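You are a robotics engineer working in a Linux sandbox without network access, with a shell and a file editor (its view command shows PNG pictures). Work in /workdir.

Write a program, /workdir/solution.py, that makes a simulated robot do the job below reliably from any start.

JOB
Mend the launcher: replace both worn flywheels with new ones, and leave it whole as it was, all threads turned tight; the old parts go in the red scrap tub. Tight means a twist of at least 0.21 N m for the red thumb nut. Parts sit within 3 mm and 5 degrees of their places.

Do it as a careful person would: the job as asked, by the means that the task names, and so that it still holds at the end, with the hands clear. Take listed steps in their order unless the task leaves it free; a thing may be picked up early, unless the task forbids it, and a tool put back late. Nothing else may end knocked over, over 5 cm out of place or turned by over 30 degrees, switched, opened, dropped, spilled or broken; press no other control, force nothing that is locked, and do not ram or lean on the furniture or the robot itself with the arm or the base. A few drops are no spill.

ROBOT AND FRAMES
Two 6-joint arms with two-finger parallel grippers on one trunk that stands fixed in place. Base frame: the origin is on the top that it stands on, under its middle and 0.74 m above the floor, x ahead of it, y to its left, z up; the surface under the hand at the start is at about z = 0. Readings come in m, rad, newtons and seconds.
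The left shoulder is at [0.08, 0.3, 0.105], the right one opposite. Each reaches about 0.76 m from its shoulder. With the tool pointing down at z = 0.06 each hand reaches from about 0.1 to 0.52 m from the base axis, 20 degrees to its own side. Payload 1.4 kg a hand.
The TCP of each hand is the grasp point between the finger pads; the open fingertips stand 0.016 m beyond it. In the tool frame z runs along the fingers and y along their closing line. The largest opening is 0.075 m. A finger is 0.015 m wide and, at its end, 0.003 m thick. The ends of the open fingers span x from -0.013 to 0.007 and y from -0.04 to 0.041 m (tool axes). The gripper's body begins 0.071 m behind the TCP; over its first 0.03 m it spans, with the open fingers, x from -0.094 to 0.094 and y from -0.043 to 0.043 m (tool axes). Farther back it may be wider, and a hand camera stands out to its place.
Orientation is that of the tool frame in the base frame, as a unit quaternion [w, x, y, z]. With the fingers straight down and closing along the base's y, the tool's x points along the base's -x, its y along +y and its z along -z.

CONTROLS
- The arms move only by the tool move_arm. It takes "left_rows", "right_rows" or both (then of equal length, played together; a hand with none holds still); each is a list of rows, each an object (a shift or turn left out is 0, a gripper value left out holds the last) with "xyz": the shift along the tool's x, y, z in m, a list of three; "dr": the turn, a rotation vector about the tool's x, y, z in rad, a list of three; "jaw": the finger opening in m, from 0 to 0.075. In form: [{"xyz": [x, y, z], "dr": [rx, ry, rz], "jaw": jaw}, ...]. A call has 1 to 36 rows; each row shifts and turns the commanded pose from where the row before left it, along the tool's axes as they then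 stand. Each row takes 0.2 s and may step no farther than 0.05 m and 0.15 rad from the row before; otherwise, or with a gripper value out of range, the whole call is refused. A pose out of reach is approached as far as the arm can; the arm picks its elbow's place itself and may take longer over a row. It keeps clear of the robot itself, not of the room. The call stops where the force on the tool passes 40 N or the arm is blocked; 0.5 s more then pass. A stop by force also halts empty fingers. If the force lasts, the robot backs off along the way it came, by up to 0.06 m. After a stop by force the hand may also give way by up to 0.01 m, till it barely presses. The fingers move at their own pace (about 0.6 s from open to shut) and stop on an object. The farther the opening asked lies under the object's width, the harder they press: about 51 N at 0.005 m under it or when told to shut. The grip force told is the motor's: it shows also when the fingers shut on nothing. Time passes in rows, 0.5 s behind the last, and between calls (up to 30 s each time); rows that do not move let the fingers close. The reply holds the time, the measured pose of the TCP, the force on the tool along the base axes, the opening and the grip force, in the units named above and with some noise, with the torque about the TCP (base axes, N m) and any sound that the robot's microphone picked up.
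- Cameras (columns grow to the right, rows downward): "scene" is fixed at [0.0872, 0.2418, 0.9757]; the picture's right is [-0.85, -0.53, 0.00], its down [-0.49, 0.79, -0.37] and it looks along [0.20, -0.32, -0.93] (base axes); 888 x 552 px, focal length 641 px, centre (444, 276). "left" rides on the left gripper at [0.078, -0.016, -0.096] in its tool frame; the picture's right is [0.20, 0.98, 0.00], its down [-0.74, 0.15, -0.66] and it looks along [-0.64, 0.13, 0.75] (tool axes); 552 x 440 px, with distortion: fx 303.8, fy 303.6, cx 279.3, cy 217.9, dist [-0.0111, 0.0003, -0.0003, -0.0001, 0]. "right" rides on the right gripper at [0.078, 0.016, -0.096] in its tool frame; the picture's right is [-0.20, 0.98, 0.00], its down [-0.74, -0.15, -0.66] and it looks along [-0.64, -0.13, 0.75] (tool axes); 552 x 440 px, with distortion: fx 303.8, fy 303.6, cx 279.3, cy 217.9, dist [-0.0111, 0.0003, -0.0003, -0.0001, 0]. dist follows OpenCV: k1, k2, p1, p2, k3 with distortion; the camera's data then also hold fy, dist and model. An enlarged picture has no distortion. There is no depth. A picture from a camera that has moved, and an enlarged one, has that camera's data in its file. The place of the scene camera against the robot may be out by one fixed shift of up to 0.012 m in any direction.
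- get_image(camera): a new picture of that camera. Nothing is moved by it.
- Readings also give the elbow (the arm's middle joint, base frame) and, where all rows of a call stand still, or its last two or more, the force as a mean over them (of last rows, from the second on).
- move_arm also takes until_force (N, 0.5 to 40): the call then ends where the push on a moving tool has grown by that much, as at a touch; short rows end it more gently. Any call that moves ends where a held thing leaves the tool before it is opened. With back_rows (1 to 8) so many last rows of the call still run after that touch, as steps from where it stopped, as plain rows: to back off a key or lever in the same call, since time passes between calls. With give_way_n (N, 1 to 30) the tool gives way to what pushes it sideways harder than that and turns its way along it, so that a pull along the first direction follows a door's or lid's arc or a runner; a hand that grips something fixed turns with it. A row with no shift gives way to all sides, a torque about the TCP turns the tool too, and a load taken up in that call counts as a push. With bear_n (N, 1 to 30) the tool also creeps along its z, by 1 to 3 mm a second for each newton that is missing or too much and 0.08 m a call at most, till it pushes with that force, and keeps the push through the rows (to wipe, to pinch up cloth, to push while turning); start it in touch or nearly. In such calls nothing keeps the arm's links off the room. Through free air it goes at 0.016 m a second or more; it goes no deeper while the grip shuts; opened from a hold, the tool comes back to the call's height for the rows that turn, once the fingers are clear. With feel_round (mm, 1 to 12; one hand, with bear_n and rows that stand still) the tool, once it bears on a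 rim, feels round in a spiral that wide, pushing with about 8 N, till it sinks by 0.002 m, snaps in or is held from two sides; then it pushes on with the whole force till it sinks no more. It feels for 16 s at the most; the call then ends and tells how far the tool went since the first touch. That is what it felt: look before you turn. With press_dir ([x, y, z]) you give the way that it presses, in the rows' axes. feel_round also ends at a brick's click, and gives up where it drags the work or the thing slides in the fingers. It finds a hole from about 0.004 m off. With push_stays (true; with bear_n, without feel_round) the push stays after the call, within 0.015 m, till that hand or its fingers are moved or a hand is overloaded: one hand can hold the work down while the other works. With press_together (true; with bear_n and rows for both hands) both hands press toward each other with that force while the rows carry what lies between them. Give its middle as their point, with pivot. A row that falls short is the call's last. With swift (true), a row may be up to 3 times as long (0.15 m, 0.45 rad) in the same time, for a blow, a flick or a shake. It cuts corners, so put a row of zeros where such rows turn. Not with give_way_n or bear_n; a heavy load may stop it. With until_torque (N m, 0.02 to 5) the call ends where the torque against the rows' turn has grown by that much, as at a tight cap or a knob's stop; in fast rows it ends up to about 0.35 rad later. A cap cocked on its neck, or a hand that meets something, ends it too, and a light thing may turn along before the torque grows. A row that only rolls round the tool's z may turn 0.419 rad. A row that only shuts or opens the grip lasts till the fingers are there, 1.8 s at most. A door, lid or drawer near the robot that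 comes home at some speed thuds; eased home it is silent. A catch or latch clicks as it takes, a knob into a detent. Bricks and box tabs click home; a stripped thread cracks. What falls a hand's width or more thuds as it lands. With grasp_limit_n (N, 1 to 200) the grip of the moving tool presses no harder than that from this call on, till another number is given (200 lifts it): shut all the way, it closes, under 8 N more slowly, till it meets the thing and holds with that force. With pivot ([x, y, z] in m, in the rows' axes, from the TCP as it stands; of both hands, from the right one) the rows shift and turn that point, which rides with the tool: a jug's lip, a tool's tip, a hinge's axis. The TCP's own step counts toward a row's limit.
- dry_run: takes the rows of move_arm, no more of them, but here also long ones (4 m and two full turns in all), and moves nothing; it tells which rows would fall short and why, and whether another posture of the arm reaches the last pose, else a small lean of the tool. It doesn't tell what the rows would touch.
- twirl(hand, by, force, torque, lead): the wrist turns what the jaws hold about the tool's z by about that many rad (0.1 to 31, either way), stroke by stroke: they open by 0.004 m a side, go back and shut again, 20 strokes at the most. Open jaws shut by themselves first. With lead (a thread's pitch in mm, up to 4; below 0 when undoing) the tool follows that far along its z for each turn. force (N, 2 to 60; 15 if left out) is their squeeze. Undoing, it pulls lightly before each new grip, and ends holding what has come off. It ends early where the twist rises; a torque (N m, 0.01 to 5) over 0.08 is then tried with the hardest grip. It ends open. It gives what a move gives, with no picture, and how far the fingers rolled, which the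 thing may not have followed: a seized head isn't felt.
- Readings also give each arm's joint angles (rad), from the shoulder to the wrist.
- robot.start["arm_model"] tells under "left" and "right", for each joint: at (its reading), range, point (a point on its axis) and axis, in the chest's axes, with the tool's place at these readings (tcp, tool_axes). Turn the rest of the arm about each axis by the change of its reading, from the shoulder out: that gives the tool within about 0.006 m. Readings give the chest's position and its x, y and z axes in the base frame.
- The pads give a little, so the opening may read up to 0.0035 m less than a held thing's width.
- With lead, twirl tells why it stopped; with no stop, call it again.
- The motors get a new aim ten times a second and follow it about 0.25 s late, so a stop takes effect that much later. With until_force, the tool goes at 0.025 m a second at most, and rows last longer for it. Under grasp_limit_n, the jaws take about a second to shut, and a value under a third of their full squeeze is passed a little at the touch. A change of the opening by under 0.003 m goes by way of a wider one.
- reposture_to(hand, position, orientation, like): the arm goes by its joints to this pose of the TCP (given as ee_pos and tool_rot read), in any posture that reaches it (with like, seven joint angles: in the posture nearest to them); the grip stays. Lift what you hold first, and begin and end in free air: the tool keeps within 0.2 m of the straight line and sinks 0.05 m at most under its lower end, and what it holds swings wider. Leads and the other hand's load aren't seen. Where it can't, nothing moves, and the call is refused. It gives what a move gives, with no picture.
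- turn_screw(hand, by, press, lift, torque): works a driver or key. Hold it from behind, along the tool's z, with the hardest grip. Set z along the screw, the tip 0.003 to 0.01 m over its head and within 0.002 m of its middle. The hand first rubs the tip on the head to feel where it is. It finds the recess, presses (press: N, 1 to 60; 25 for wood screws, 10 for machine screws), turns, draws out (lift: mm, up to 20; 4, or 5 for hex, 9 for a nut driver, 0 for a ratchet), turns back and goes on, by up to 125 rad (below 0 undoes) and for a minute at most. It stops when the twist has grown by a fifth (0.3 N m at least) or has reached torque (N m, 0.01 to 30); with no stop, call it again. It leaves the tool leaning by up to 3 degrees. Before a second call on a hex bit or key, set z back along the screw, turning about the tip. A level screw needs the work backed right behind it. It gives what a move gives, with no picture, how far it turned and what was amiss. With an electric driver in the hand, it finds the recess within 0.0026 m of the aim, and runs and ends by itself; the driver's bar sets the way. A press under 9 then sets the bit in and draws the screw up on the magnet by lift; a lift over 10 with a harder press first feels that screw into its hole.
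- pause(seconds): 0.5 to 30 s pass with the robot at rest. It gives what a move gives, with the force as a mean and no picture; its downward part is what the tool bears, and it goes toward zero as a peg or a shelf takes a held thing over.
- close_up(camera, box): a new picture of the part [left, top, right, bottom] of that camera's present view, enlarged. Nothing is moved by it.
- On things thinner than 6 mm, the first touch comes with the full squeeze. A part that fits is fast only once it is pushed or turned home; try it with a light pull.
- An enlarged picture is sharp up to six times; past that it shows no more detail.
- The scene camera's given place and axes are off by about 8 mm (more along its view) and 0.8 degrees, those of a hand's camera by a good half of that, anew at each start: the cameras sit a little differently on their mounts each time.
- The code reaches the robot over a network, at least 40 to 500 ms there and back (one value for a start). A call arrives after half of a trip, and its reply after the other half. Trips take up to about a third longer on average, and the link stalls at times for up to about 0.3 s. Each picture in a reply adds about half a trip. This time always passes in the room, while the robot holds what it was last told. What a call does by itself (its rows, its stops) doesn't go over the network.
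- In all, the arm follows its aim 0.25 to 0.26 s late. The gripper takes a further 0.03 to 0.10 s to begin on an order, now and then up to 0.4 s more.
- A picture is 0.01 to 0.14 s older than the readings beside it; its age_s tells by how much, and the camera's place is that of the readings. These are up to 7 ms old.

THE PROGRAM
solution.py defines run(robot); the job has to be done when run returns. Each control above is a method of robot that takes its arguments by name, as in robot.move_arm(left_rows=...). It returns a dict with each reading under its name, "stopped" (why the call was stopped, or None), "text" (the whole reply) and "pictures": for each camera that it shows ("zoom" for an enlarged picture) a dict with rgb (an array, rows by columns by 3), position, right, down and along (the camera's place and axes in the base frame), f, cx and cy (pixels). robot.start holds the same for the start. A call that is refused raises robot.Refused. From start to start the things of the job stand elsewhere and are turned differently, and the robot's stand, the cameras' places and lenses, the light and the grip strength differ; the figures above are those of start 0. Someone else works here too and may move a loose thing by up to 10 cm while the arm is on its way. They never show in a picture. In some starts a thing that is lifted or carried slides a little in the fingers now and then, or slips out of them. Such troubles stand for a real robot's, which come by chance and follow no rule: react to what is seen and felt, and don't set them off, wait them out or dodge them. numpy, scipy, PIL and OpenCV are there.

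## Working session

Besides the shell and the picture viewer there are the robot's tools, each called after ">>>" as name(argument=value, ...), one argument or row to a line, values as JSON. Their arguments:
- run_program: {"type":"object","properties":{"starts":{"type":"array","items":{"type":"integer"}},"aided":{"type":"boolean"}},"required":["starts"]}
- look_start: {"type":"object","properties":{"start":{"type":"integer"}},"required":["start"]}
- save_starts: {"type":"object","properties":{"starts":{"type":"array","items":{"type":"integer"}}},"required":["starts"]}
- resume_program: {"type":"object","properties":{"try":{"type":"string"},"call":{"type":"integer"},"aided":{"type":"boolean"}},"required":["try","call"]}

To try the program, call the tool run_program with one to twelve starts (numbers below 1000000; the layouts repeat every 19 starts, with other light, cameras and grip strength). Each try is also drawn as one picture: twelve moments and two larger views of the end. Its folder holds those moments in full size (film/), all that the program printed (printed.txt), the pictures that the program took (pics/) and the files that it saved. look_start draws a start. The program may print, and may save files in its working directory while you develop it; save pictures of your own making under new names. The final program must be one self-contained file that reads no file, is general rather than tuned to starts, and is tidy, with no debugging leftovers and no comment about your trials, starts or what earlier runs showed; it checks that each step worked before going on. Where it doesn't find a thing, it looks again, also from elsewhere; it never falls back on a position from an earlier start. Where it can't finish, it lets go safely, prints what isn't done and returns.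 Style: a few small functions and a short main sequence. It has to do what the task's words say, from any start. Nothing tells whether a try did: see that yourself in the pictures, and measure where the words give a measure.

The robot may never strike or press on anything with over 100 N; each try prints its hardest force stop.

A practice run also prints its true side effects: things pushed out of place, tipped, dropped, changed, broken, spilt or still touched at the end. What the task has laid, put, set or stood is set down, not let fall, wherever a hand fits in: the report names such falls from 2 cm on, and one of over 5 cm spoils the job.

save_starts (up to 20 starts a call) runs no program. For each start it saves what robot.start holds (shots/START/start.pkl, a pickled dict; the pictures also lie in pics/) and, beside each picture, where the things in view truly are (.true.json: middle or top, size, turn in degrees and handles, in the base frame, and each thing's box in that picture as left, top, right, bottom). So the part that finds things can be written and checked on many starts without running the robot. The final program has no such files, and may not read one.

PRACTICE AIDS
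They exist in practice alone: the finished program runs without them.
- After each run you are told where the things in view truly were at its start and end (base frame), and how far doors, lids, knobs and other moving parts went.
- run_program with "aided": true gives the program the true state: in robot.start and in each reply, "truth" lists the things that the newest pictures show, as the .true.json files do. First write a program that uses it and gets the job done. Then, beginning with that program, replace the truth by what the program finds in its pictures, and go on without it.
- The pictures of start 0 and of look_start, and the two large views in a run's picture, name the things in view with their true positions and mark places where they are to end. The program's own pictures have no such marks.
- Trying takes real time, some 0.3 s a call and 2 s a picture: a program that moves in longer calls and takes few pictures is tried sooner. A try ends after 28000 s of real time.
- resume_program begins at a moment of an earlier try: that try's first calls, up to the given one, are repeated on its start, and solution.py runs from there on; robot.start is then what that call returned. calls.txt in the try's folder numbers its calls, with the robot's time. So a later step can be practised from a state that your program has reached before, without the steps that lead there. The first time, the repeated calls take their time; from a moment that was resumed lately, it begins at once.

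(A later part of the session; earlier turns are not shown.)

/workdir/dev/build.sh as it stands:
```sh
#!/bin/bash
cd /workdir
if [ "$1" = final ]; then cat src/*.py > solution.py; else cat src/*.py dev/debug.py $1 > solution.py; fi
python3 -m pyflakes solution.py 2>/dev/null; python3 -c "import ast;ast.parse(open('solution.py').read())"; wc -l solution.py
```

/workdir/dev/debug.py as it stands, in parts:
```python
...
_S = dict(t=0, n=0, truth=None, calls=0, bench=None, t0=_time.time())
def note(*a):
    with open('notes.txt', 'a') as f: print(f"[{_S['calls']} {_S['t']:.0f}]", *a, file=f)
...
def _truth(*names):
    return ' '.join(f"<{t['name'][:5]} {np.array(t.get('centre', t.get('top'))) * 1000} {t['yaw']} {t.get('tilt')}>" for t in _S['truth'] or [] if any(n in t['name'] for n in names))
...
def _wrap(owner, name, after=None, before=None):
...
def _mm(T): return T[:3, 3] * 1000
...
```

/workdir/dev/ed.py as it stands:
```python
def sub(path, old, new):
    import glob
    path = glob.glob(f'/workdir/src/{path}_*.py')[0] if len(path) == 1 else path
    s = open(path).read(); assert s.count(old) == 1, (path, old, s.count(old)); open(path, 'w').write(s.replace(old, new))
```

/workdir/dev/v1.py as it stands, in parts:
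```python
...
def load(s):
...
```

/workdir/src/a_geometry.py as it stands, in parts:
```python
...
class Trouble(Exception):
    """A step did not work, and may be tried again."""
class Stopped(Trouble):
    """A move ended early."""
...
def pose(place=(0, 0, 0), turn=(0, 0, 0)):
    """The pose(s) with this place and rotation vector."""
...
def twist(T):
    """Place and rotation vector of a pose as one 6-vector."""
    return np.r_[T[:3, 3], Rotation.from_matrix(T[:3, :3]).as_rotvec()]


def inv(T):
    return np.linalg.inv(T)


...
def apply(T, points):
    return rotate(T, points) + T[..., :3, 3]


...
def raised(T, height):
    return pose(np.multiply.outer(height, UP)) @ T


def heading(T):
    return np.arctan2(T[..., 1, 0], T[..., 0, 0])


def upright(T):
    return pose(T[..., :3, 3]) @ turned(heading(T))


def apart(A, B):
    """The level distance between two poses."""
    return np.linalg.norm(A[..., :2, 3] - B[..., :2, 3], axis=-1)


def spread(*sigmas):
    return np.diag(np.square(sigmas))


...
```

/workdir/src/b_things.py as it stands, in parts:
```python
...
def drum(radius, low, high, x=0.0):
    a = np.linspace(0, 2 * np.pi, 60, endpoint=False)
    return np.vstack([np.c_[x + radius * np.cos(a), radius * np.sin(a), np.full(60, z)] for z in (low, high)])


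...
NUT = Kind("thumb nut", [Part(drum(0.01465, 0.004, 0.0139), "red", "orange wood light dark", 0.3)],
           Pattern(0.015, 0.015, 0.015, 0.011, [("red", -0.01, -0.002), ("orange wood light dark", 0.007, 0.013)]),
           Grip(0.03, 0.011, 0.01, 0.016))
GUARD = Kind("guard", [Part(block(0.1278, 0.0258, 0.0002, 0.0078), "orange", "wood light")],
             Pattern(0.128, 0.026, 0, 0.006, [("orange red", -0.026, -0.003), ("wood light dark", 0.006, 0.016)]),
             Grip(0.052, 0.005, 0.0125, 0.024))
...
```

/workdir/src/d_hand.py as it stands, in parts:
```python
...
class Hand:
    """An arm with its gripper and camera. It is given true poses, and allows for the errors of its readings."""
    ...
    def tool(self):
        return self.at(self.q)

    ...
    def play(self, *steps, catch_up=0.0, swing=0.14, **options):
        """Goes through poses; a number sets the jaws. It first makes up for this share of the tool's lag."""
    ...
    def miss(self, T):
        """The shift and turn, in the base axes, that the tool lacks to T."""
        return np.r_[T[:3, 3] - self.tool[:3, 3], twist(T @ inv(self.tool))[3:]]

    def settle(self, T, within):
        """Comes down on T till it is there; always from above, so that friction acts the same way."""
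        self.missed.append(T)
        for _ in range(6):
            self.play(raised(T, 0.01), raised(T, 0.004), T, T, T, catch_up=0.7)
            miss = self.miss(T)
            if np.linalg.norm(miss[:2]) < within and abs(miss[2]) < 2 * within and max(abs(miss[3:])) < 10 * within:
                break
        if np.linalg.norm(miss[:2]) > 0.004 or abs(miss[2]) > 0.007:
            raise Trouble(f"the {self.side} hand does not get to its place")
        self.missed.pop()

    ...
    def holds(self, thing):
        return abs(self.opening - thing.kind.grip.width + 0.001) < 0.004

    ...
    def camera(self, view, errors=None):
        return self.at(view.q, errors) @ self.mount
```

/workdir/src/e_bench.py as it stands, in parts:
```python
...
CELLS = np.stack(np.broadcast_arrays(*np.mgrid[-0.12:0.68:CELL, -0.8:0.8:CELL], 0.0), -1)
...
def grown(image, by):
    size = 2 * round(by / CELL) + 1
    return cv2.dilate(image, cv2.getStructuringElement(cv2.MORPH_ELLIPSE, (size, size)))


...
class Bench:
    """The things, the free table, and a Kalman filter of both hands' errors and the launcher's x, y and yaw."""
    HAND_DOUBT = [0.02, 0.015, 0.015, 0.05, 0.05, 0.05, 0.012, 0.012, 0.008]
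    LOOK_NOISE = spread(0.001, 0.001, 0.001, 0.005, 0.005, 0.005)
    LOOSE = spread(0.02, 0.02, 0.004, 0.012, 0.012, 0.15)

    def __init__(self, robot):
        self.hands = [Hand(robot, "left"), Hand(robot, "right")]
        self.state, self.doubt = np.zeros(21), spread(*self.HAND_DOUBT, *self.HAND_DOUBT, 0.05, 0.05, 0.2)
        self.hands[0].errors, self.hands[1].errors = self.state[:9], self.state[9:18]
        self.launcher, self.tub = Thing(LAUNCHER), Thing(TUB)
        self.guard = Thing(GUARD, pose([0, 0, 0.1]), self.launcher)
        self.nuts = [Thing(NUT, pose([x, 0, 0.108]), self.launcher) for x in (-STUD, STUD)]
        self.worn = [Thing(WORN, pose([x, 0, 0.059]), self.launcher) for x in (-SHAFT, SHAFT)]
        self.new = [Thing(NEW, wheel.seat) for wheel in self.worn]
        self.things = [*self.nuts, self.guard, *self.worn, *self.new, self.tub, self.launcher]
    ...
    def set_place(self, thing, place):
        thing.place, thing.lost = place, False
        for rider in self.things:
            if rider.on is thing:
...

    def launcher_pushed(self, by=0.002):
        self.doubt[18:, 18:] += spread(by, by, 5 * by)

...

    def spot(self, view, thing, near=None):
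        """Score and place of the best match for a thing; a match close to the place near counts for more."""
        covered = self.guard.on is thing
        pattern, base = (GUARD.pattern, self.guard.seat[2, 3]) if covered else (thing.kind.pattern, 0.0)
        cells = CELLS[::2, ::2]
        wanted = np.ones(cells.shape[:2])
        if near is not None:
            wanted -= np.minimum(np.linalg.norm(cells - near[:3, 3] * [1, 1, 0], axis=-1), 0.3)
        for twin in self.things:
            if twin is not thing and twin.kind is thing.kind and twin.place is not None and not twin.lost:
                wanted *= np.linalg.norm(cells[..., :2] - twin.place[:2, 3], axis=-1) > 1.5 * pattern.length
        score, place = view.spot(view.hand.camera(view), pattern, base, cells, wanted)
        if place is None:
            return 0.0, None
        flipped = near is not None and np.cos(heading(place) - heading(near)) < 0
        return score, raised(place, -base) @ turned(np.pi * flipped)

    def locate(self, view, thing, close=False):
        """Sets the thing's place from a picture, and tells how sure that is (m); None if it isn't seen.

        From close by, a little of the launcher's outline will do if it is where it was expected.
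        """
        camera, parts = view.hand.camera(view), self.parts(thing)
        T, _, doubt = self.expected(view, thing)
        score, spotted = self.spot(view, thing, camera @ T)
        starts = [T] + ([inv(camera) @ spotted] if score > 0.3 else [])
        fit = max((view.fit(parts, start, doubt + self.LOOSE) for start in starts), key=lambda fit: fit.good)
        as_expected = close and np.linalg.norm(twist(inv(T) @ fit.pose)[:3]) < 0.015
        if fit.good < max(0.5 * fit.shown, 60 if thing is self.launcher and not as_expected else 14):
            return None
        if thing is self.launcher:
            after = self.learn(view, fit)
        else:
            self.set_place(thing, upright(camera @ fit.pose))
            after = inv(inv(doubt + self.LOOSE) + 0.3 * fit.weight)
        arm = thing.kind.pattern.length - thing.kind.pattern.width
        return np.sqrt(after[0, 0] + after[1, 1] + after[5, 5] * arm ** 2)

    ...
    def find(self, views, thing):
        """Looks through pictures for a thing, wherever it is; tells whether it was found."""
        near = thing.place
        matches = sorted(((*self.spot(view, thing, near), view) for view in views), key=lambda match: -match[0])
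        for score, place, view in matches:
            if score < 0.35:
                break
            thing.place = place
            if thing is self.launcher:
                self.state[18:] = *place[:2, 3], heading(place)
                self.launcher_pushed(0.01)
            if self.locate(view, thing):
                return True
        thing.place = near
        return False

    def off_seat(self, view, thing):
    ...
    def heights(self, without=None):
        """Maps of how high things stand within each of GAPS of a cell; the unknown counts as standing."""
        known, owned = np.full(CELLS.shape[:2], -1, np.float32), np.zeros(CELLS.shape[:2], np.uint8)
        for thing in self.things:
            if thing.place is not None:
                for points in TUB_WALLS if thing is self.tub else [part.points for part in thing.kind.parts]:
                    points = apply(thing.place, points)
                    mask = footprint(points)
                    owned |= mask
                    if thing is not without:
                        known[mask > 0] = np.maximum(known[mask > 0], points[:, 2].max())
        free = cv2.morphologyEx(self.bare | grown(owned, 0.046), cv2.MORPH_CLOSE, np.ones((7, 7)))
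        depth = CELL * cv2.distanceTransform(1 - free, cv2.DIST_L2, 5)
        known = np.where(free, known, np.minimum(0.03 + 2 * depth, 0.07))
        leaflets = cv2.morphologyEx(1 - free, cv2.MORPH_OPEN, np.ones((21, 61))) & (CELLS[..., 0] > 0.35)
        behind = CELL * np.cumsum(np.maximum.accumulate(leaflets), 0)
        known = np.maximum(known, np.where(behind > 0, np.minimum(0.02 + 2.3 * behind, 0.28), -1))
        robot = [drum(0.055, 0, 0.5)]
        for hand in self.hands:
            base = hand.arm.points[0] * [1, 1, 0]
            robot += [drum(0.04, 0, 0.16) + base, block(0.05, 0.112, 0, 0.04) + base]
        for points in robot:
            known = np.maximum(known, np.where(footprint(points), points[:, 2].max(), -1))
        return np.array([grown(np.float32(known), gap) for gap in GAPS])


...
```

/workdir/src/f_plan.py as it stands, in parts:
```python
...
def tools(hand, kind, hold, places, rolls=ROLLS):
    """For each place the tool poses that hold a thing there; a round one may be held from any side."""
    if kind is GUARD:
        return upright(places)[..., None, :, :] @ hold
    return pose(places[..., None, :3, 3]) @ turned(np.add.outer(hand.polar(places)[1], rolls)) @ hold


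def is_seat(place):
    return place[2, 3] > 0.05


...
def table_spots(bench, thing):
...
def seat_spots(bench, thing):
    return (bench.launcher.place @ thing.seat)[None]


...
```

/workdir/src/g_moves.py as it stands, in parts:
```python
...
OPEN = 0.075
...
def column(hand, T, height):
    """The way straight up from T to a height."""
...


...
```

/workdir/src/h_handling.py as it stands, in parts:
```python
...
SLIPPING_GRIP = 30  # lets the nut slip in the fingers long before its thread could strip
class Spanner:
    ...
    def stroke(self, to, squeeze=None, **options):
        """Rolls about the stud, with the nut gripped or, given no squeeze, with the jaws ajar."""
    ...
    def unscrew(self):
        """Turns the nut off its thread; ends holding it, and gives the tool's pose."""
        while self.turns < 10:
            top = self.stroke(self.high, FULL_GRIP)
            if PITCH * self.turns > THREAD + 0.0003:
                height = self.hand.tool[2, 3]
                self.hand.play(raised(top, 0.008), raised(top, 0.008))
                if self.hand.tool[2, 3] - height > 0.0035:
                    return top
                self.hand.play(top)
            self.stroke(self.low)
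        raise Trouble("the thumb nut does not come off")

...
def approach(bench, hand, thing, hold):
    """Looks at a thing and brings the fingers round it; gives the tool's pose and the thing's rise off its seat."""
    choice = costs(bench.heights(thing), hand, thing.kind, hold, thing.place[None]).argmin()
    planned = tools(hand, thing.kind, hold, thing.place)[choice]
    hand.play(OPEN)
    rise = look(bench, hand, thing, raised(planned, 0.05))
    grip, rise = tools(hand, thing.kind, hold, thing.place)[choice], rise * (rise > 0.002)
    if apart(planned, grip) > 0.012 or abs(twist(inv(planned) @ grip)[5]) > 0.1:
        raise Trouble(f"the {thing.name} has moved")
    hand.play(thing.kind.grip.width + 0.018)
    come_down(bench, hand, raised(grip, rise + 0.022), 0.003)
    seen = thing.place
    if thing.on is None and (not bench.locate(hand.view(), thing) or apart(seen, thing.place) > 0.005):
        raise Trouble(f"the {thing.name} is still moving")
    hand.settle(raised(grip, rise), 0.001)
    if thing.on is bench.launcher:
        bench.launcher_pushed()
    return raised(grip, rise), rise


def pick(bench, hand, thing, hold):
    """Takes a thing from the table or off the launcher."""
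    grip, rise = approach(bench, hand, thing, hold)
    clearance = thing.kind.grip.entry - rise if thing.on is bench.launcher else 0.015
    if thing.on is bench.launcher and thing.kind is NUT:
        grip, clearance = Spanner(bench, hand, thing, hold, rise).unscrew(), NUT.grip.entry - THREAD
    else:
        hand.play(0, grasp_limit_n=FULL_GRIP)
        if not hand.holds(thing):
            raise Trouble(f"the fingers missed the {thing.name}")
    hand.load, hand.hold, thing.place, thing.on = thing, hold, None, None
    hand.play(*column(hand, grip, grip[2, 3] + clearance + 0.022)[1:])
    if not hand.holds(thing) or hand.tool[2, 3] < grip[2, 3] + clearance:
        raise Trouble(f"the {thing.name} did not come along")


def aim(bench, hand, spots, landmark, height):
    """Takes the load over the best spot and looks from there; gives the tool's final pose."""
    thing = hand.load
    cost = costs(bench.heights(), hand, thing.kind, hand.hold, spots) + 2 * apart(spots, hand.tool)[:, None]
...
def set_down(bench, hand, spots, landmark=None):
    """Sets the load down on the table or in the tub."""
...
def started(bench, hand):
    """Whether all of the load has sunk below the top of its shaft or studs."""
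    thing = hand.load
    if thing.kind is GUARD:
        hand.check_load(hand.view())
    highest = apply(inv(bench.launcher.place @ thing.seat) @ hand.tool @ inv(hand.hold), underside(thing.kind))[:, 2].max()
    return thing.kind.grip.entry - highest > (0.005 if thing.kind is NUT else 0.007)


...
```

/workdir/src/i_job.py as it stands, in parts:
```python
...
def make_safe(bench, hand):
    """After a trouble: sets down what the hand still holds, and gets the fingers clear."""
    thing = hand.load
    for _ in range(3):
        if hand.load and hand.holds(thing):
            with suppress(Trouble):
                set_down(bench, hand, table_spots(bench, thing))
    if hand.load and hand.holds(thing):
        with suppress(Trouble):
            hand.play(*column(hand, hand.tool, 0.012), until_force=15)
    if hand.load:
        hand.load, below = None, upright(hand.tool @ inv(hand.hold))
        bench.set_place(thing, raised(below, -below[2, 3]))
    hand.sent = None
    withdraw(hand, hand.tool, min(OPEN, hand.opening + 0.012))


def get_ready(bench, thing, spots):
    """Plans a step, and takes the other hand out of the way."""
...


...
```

```bash
cd /workdir && cp -r src /tmp/src_029 && python3 - <<'E'
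exec(open('/workdir/dev/ed.py').read())
sub('a', '''def apart(A, B):''', '''def levelled(T):
    """The pose(s) T, set upright where they lean by no more than an error of measurement."""
    return np.where(T[..., 2:3, 2:3] > np.cos(0.09), upright(T), T)


def apart(A, B):''')
sub('d', '''            if np.linalg.norm(miss[:2]) < within and abs(miss[2]) < 2 * within and max(abs(miss[3:])) < 10 * within:
                break
''', '''            if max(np.linalg.norm(miss[:2]), abs(miss[2]) / 2, *abs(miss[3:]) / 10) < within or miss[2] < -0.012:
                break
''')
sub('e', '''    LOOSE = spread(0.02, 0.02, 0.004, 0.012, 0.012, 0.15)
''', '''    LOOSE = spread(0.02, 0.02, 0.004, 0.012, 0.012, 0.15)
    ASKEW = spread(0.02, 0.02, 0.02, 0.4, 0.3, 0.15)
    LEVELS = (0.0, 0.02, 0.04, 0.06, 0.08, 0.1, 0.12)  # where a dropped thing is looked for
''')
sub('e', '''    def spot(self, view, thing, near=None):''', '''    def spot(self, view, thing, near=None, level=0.0):''')
sub('e', '''        score, place = view.spot(view.hand.camera(view), pattern, base, cells, wanted)''',
 '''        score, place = view.spot(view.hand.camera(view), pattern, base + level, cells, wanted)''')
sub('e', '''        as_expected = close''', '''        if thing is self.guard and fit.good < 0.8 * fit.shown:
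            askew = view.fit(parts, T, self.ASKEW, reaches=(30, 30, 20, 20, 10, 5, 3))
            fit = askew if askew.good > 1.2 * fit.good else fit
        as_expected = close''')
sub('e', '''self.set_place(thing, upright(camera @ fit.pose))''', '''self.set_place(thing, (levelled if thing is self.guard else upright)(camera @ fit.pose))''')
sub('e', '''        matches = sorted(((*self.spot(view, thing, near), view) for view in views), key=lambda match: -match[0])
        for score, place, view in matches:
''', '''        levels = self.LEVELS if near is not None and thing.kind.grip else [0.0]
        matches = [(*self.spot(view, thing, near, level), view) for view in views for level in levels]
        for score, place, view in sorted(matches, key=lambda match: -match[0]):
''')
sub('e', '''            if self.locate(view, thing):
                return True
''', '''            if self.locate(view, thing):
                if thing.kind is NUT and np.linalg.norm(twist(inv(self.seat(thing)) @ thing.place)[:3] * [2, 2, 1]) < 0.022:
                    thing.on, thing.place = self.launcher, self.seat(thing)
                return True
''')
sub('e', '''    def launcher_pushed(''', '''    def seat(self, thing):
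        return self.launcher.place @ thing.seat

    def launcher_pushed(''')
sub('e', '''        robot = [drum(0.055, 0, 0.5)]
''', '''        if self.tub.place is not None:  # other work lies beyond the tub
            y = self.tub.place[1, 3]
            beyond = (CELLS[..., 1] - y) * np.sign(y - self.launcher.place[1, 3]) > 0.1
            known = np.maximum(known, np.where(beyond & ~grown(owned, 0.046).astype(bool), 0.07, -1))
        robot = [drum(0.055, 0, 0.5)]
''')
sub('f', "return upright(places)[..., None, :, :] @ hold", "return levelled(places)[..., None, :, :] @ hold")
sub('f', "return (bench.launcher.place @ thing.seat)[None]", "return bench.seat(thing)[None]")
sub('h', '''        while self.turns < 10:
''', '''        if self.turns > 4:  # a nut that has only just caught binds unless it is first turned in a little
            self.stroke(self.high)
            self.stroke(self.low, SLIPPING_GRIP)
        while self.turns < 10:
''')
sub('h', '''    clearance = thing.kind.grip.entry - rise if thing.on is bench.launcher else 0.015
''', '''    clearance = thing.kind.grip.entry - rise if is_seat(thing.place) else 0.015
''')
sub('h', '''    hand.load, hand.hold, thing.place, thing.on = thing, hold, None, None
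    hand.play(*column(hand, grip, grip[2, 3] + clearance + 0.022)[1:])
    if not hand.holds(thing) or hand.tool[2, 3] < grip[2, 3] + clearance:
        raise Trouble(f"the {thing.name} did not come along")
''', '''    hand.play(*column(hand, grip, grip[2, 3] + clearance + 0.022)[1:])
    if hand.holds(thing) and hand.tool[2, 3] < grip[2, 3] + clearance:
        hand.play(grip)
        raise Trouble(f"the {thing.name} is caught")
    hand.load, hand.hold, thing.place, thing.on = thing, hold, None, None
    if not hand.holds(thing):
        raise Trouble(f"the {thing.name} did not come along")
''')
sub('h', "apply(inv(bench.launcher.place @ thing.seat) @ hand.tool", "apply(inv(bench.seat(thing)) @ hand.tool")
sub('i', '''                set_down(bench, hand, table_spots(bench, thing))
    if hand.load and hand.holds(thing):''', '''                spots = table_spots(bench, thing)
                set_down(bench, hand, spots[apart(spots, hand.tool) > 0.1])
    if hand.load and hand.holds(thing):''')
sub('i', '''        hand.load, below = None, upright(hand.tool @ inv(hand.hold))
        bench.set_place(thing, raised(below, -below[2, 3]))
''', '''        below = upright(hand.tool @ inv(hand.hold))
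        hand.load, thing.place, thing.lost = None, raised(below, -below[2, 3]), True
''')
sub('i', '''    if thing.on is bench.launcher:
        hand, hold, _ = get_ready(bench, thing, None)
        pick(bench, hand, thing, hold)
        set_down(bench, hand, table_spots(bench, thing))
    return True
''', '''    hand, hold, _ = get_ready(bench, thing, table_spots(bench, thing))
    pick(bench, hand, thing, hold)
    set_down(bench, hand, table_spots(bench, thing))
    return True
''')
E
cat > exp/drops.py <<'E'
import random as _rnd
_R = _rnd.Random(); _D = dict(left=None, n=0, per={})
_PROB = dict(guard=0.75, other=0.2)
def _arm_drop(r, pre, bench, hand, thing, hold):
    k = _D['per'].get(_S['n'], 0)
    _D['left'] = None
    if k < (2 if thing.kind is GUARD else 1) and _R.random() < _PROB['guard' if thing.kind is GUARD else 'other']:
        _D['left'] = _R.uniform(0, 4) if _R.random() < 0.5 and bench.launcher.place is not None and apart(hand.tool, bench.launcher.place) < 0.12 else _R.uniform(0, 32)
_wrap(None, 'pick', _arm_drop)
_play0 = Hand.play
def _play_drop(hand, *steps, **k):
    if hand.load is not None and _D['left'] is not None and not any(np.isscalar(s) for s in steps):
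        if _D['left'] < len(steps):
            n = int(_D['left']); _D['left'] = None; _D['per'][_S['n']] = _D['per'].get(_S['n'], 0) + 1
            if n: _play0(hand, *steps[:n], **k)
            _play0(hand, min(OPEN, hand.opening + 0.012)); _play0(hand, hand.tool, hand.tool, hand.tool, hand.tool); hand.robot.get_image(camera='scene')
            note('!! DROP', hand.load.name, 'from', _mm(hand.tool).round(), _truth(hand.load.name, 'launcher b'))
            hand.opening = 0.06 if hand.load.kind is not NUT else 0.045
            raise Stopped('induced drop')
        _D['left'] -= len(steps)
    return _play0(hand, *steps, **k)
Hand.play = _play_drop
_wrap(Bench, 'find', lambda r, pre, b, v, t: note('!! FIND', t.name, r, t.place is not None and (_mm(t.place).round(), round(np.degrees(heading(t.place))), round(np.degrees(np.arccos(min(1, t.place[2, 2])))), t.on and t.on.name)) if _S['n'] > 1 else None)
E
dev/build.sh exp/drops.py; cat dev/p1.py
```

```text
1509 solution.py
exec(open('/workdir/dev/base.py').read())
LAY={0:((0.213,0.09,-98),(0.403,-0.105),(0.414,0.004),(0.332,-0.245)),1:((0.406,0.108,-98),(0.276,0.355),(0.379,0.312),(0.332,-0.145)),2:((0.288,-0.002,-133),(0.223,0.22),(0.341,0.22),(0.332,-0.245)),
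3:((0.382,-0.302,-82),(0.196,-0.118),(0.424,-0.047),(0.332,-0.545)),4:((0.226,0.075,-87),(0.364,-0.034),(0.361,0.072),(0.282,-0.195)),5:((0.227,0.077,-89),(0.395,-0.013),(0.368,0.216),(0.332,-0.145)),
6:((0.291,0.057,-99),(0.382,0.289),(0.427,0.113),(0.332,-0.145)),7:((0.235,-0.004,-104),(0.386,-0.027),(0.31,0.218),(0.332,-0.245)),8:((0.226,0.064,-80),(0.396,0.155),(0.259,0.369),(0.332,-0.145)),
9:((0.262,0.085,-58),(0.425,0.238),(0.437,0.358),(0.332,-0.145)),10:((0.227,-0.011,-108),(0.414,-0.063),(0.203,0.217),(0.332,-0.245)),11:((0.373,0.072,-73),(0.283,0.308),(0.449,0.279),(0.332,-0.145)),
12:((0.3,-0.076,-31),(0.158,0.156),(0.401,0.118),(0.332,-0.345)),13:((0.337,0.088,-65),(0.262,0.382),(0.319,0.297),(0.332,-0.145)),14:((0.276,0.068,-68),(0.44,0.016),(0.3,0.3),(0.332,-0.245)),
15:((0.268,0.047,-75),(0.276,0.253),(0.431,0.193),(0.332,-0.245)),16:((0.247,0.086,-72),(0.412,0.009),(0.249,0.29),(0.332,-0.145)),17:((0.383,0.064,-94),(0.452,0.342),(0.243,0.06),(0.332,-0.145)),18:((0.263,0.056,-124),(0.045,0.152),(0.18,0.312),(0.282,-0.195))}
def mk(s):
    B=Bench(Fake(s));L,a,b,t=LAY[s]
    B.set_place(B.launcher,pose([L[0],L[1],0],np.radians(L[2])*UP));B.set_place(B.tub,pose([*t,0]))
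    for w,p in zip(B.new,sorted([a,b],key=lambda p:-p[1])): B.set_place(w,pose([*p,0]))
    B.bare[:]=(CELLS[...,0]>0)&(CELLS[...,0]<0.51);return B
if __name__=='__main__':
  for s in map(int,sys.argv[1:]):
    B=mk(s);out=[];t0=time.time()
    for th,goal in [(t,None) for t in B.nuts+[B.guard]]+[(t,tub_spots) for t in B.worn]+[(t,seat_spots) for t in B.new+[B.guard]+B.nuts]:
        txt=th.name[0]
        for k in range(3):
            try: H,hold,stops=plan(B,th,goal and goal(B,th))
            except Trouble as e: txt+=' FAIL';break
            hs=B.heights(th);c0=costs(hs,H,th.kind,hold,th.place[None]).min()
            sp=stops if stops is not None else (goal or table_spots)(B,th)
            c=costs(hs,H,th.kind,hold,sp).min(1)+2*apart(sp,th.place)
            txt+=f"{H.side[0].upper()}{tilt_of(hold)*10:.0f}({c0-2*tilt_of(hold):.1f},{c.min()-2*tilt_of(hold):.1f})"
            th.on=B.launcher if (goal is seat_spots and stops is None) else None;B.set_place(th,sp[c.argmin()])
            if stops is None:break
        out.append(txt)
    print(s,*out,round(time.time()-t0))
```

```bash
cd /workdir && sed -i 's/\[(t,None) for t in B.nuts+\[B.guard\]\]/[(t,table_spots) for t in B.nuts+[B.guard]]/' dev/p1.py && nproc && (seq 0 18 | xargs -P 4 -n 1 python3 dev/p1.py 2>&1 | sort -n | cut -c1-200)
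```

```text
2
0 tL1(1.7,0.2) tR2(1.2,0.2) gL0(0.6,0.3) wR3(0.0,3.0) wR1(0.1,2.9) nL0(0.0,0.5) nR1(0.0,0.6) gL0(0.0,0.8) tL1(0.0,1.9) tR2(0.0,1.4) 20
1 tL2(1.6,0.2) tL4(1.7,0.2) gL2(0.5,0.4) wL1(0.1,3.1) wL4(0.0,2.6) nL0(0.0,0.8) nL1(0.0,0.8) gL2(0.0,0.9) tL2(0.0,1.8) tL4(0.0,1.9) 20
2 tL3(1.4,0.2) tR1(1.2,0.3) gL2(0.9,0.6) wR2(0.0,2.8) wR0(0.2,2.7) nL0(0.0,0.6) nL0(0.0,0.9) gL2(0.0,1.5) tL3(0.0,1.6) tR1(0.1,1.4) 19
3 tR2(1.2,0.2) tR2(1.5,0.3) gR0(0.7,0.4) wR0(0.0,2.1) wR1(0.0,1.9) nR0(0.0,0.5) nR0(0.0,0.7) gR0(0.0,1.1) tR2(0.0,1.5) tR2(0.0,1.8) 32
4 tL1(1.7,0.2) tR2(1.2,0.3) gL1(0.1,0.4) wR3(0.0,2.2) wR0(0.4,2.7) nL0(0.0,0.3) nL0(0.0,0.3) gL1(0.0,0.6) tL1(0.0,1.9) tR2(0.0,1.5) 17
5 tL1(1.7,0.2) tR2(1.2,0.2) gL1(0.1,0.5) wL1(0.0,3.0) wR1(0.1,2.0) nL0(0.0,0.4) nL0(0.0,0.4) gL1(0.0,0.7) tL1(0.0,1.9) tR2(0.0,1.5) 17
6 tL1(1.2,0.2) tR2(1.2,0.2) gL1(0.5,0.3) wL1(0.0,3.0) wR1(0.1,1.9) nL0(0.0,0.4) nL0(0.0,0.5) gL1(0.0,0.8) tL1(0.0,1.5) tR2(0.0,1.5) 17
7 tL1(1.2,0.2) tR1(1.2,0.2) gL2(0.1,0.6) wR0(0.4,2.8) wR0(0.1,2.7) nL0(0.0,0.4) nR0(0.0,0.4) gL2(0.0,0.6) tL1(0.0,1.5) tR1(0.0,1.5) 17
8 tL1(1.7,0.2) tR2(1.2,0.2) gL1(0.1,0.6) wL1(0.1,3.0) wR1(0.0,1.9) nL0(0.0,0.5) nL0(0.0,0.6) gL1(0.0,0.7) tL1(0.0,1.9) tR2(0.0,1.5) 16
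9 tL2(1.4,0.2) tR3(1.4,0.2) gL1(0.1,0.3) wL1(0.2,3.0) wR1(0.8,1.9) nL0(0.0,0.6) nL1(0.0,0.5) gL1(0.0,0.4) tL2(0.0,1.7) tR3(0.0,1.6) 17
10 tL1(1.2,0.2) tR1(1.4,0.3) gL2(0.1,0.4) wR0(0.6,2.8) wR0(0.0,2.7) nL0(0.0,0.4) nR0(0.0,0.5) gL2(0.0,0.5) tL1(0.0,1.5) tR1(0.0,1.6) 19
11 tL1(1.4,0.2) tR4(1.7,0.2) gL2(0.3,0.3) wL1(0.1,3.0) wR3(0.0,2.5) nL0(0.0,0.6) nL1(0.1,0.9) gL2(0.0,0.6) tL1(0.0,1.7) tR4(0.0,1.9) 17
12 tR1(1.6,0.2) tR2(1.6,0.2) gR0(0.7,0.3) wR0(0.0,2.8) wR0(0.1,2.7) nR0(0.0,0.5) nL4(0.0,0.5) gR0(0.1,0.9) tR1(0.0,1.8) tR2(0.0,1.8) 19
13 tL1(1.2,0.2) tR4(1.5,0.2) gL2(0.0,0.3) wL1(0.1,3.0) wR2(0.4,2.6) nL0(0.0,0.6) nL0(0.0,0.9) gL2(0.0,0.3) tL1(0.0,1.4) tR4(0.0,1.7) 15
14 tL1(1.4,0.2) tR2(1.7,0.2) gL1(0.2,0.4) wR3(0.0,2.9) wR0(0.5,2.8) nL0(0.0,0.4) nL0(0.5,0.5) gL1(0.0,0.6) tL1(0.0,1.6) tR2(0.0,1.9) 17
15 tL1(1.4,0.2) tR2(1.4,0.2) gL1(0.3,0.3) wR2(0.2,2.9) wR0(0.3,2.7) nL0(0.0,0.3) nL0(0.0,0.8) gL1(0.0,0.6) tL1(0.0,1.6) tR2(0.0,1.6) 17
16 tL1(1.9,0.2) tR2(1.5,0.2) gL1(0.1,0.4) wL1(0.1,3.1) wR1(0.3,1.9) nL0(0.0,0.3) nL0(0.0,0.4) gL1(0.0,0.5) tL1(0.0,2.1) tR2(0.0,1.7) 14
17 tL2(1.5,0.2) tR3(1.7,0.2) gL3(0.3,0.4) wL1(0.1,3.0) wR2(0.4,2.5) nL0(0.1,0.7) nL1(0.0,0.7) gL3(0.0,0.7) tL2(0.0,1.7) tR3(0.0,1.9) 14
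18 tL1(1.5,0.2) tR1(1.4,0.2) gL0(0.6,0.3) wR3(0.0,2.8) wR1(0.0,1.9) nL1(0.6,0.5) nL1(1.0,0.5) gL0(0.0,0.9) tL1(0.0,1.7) tR1(0.0,1.6) 13
```

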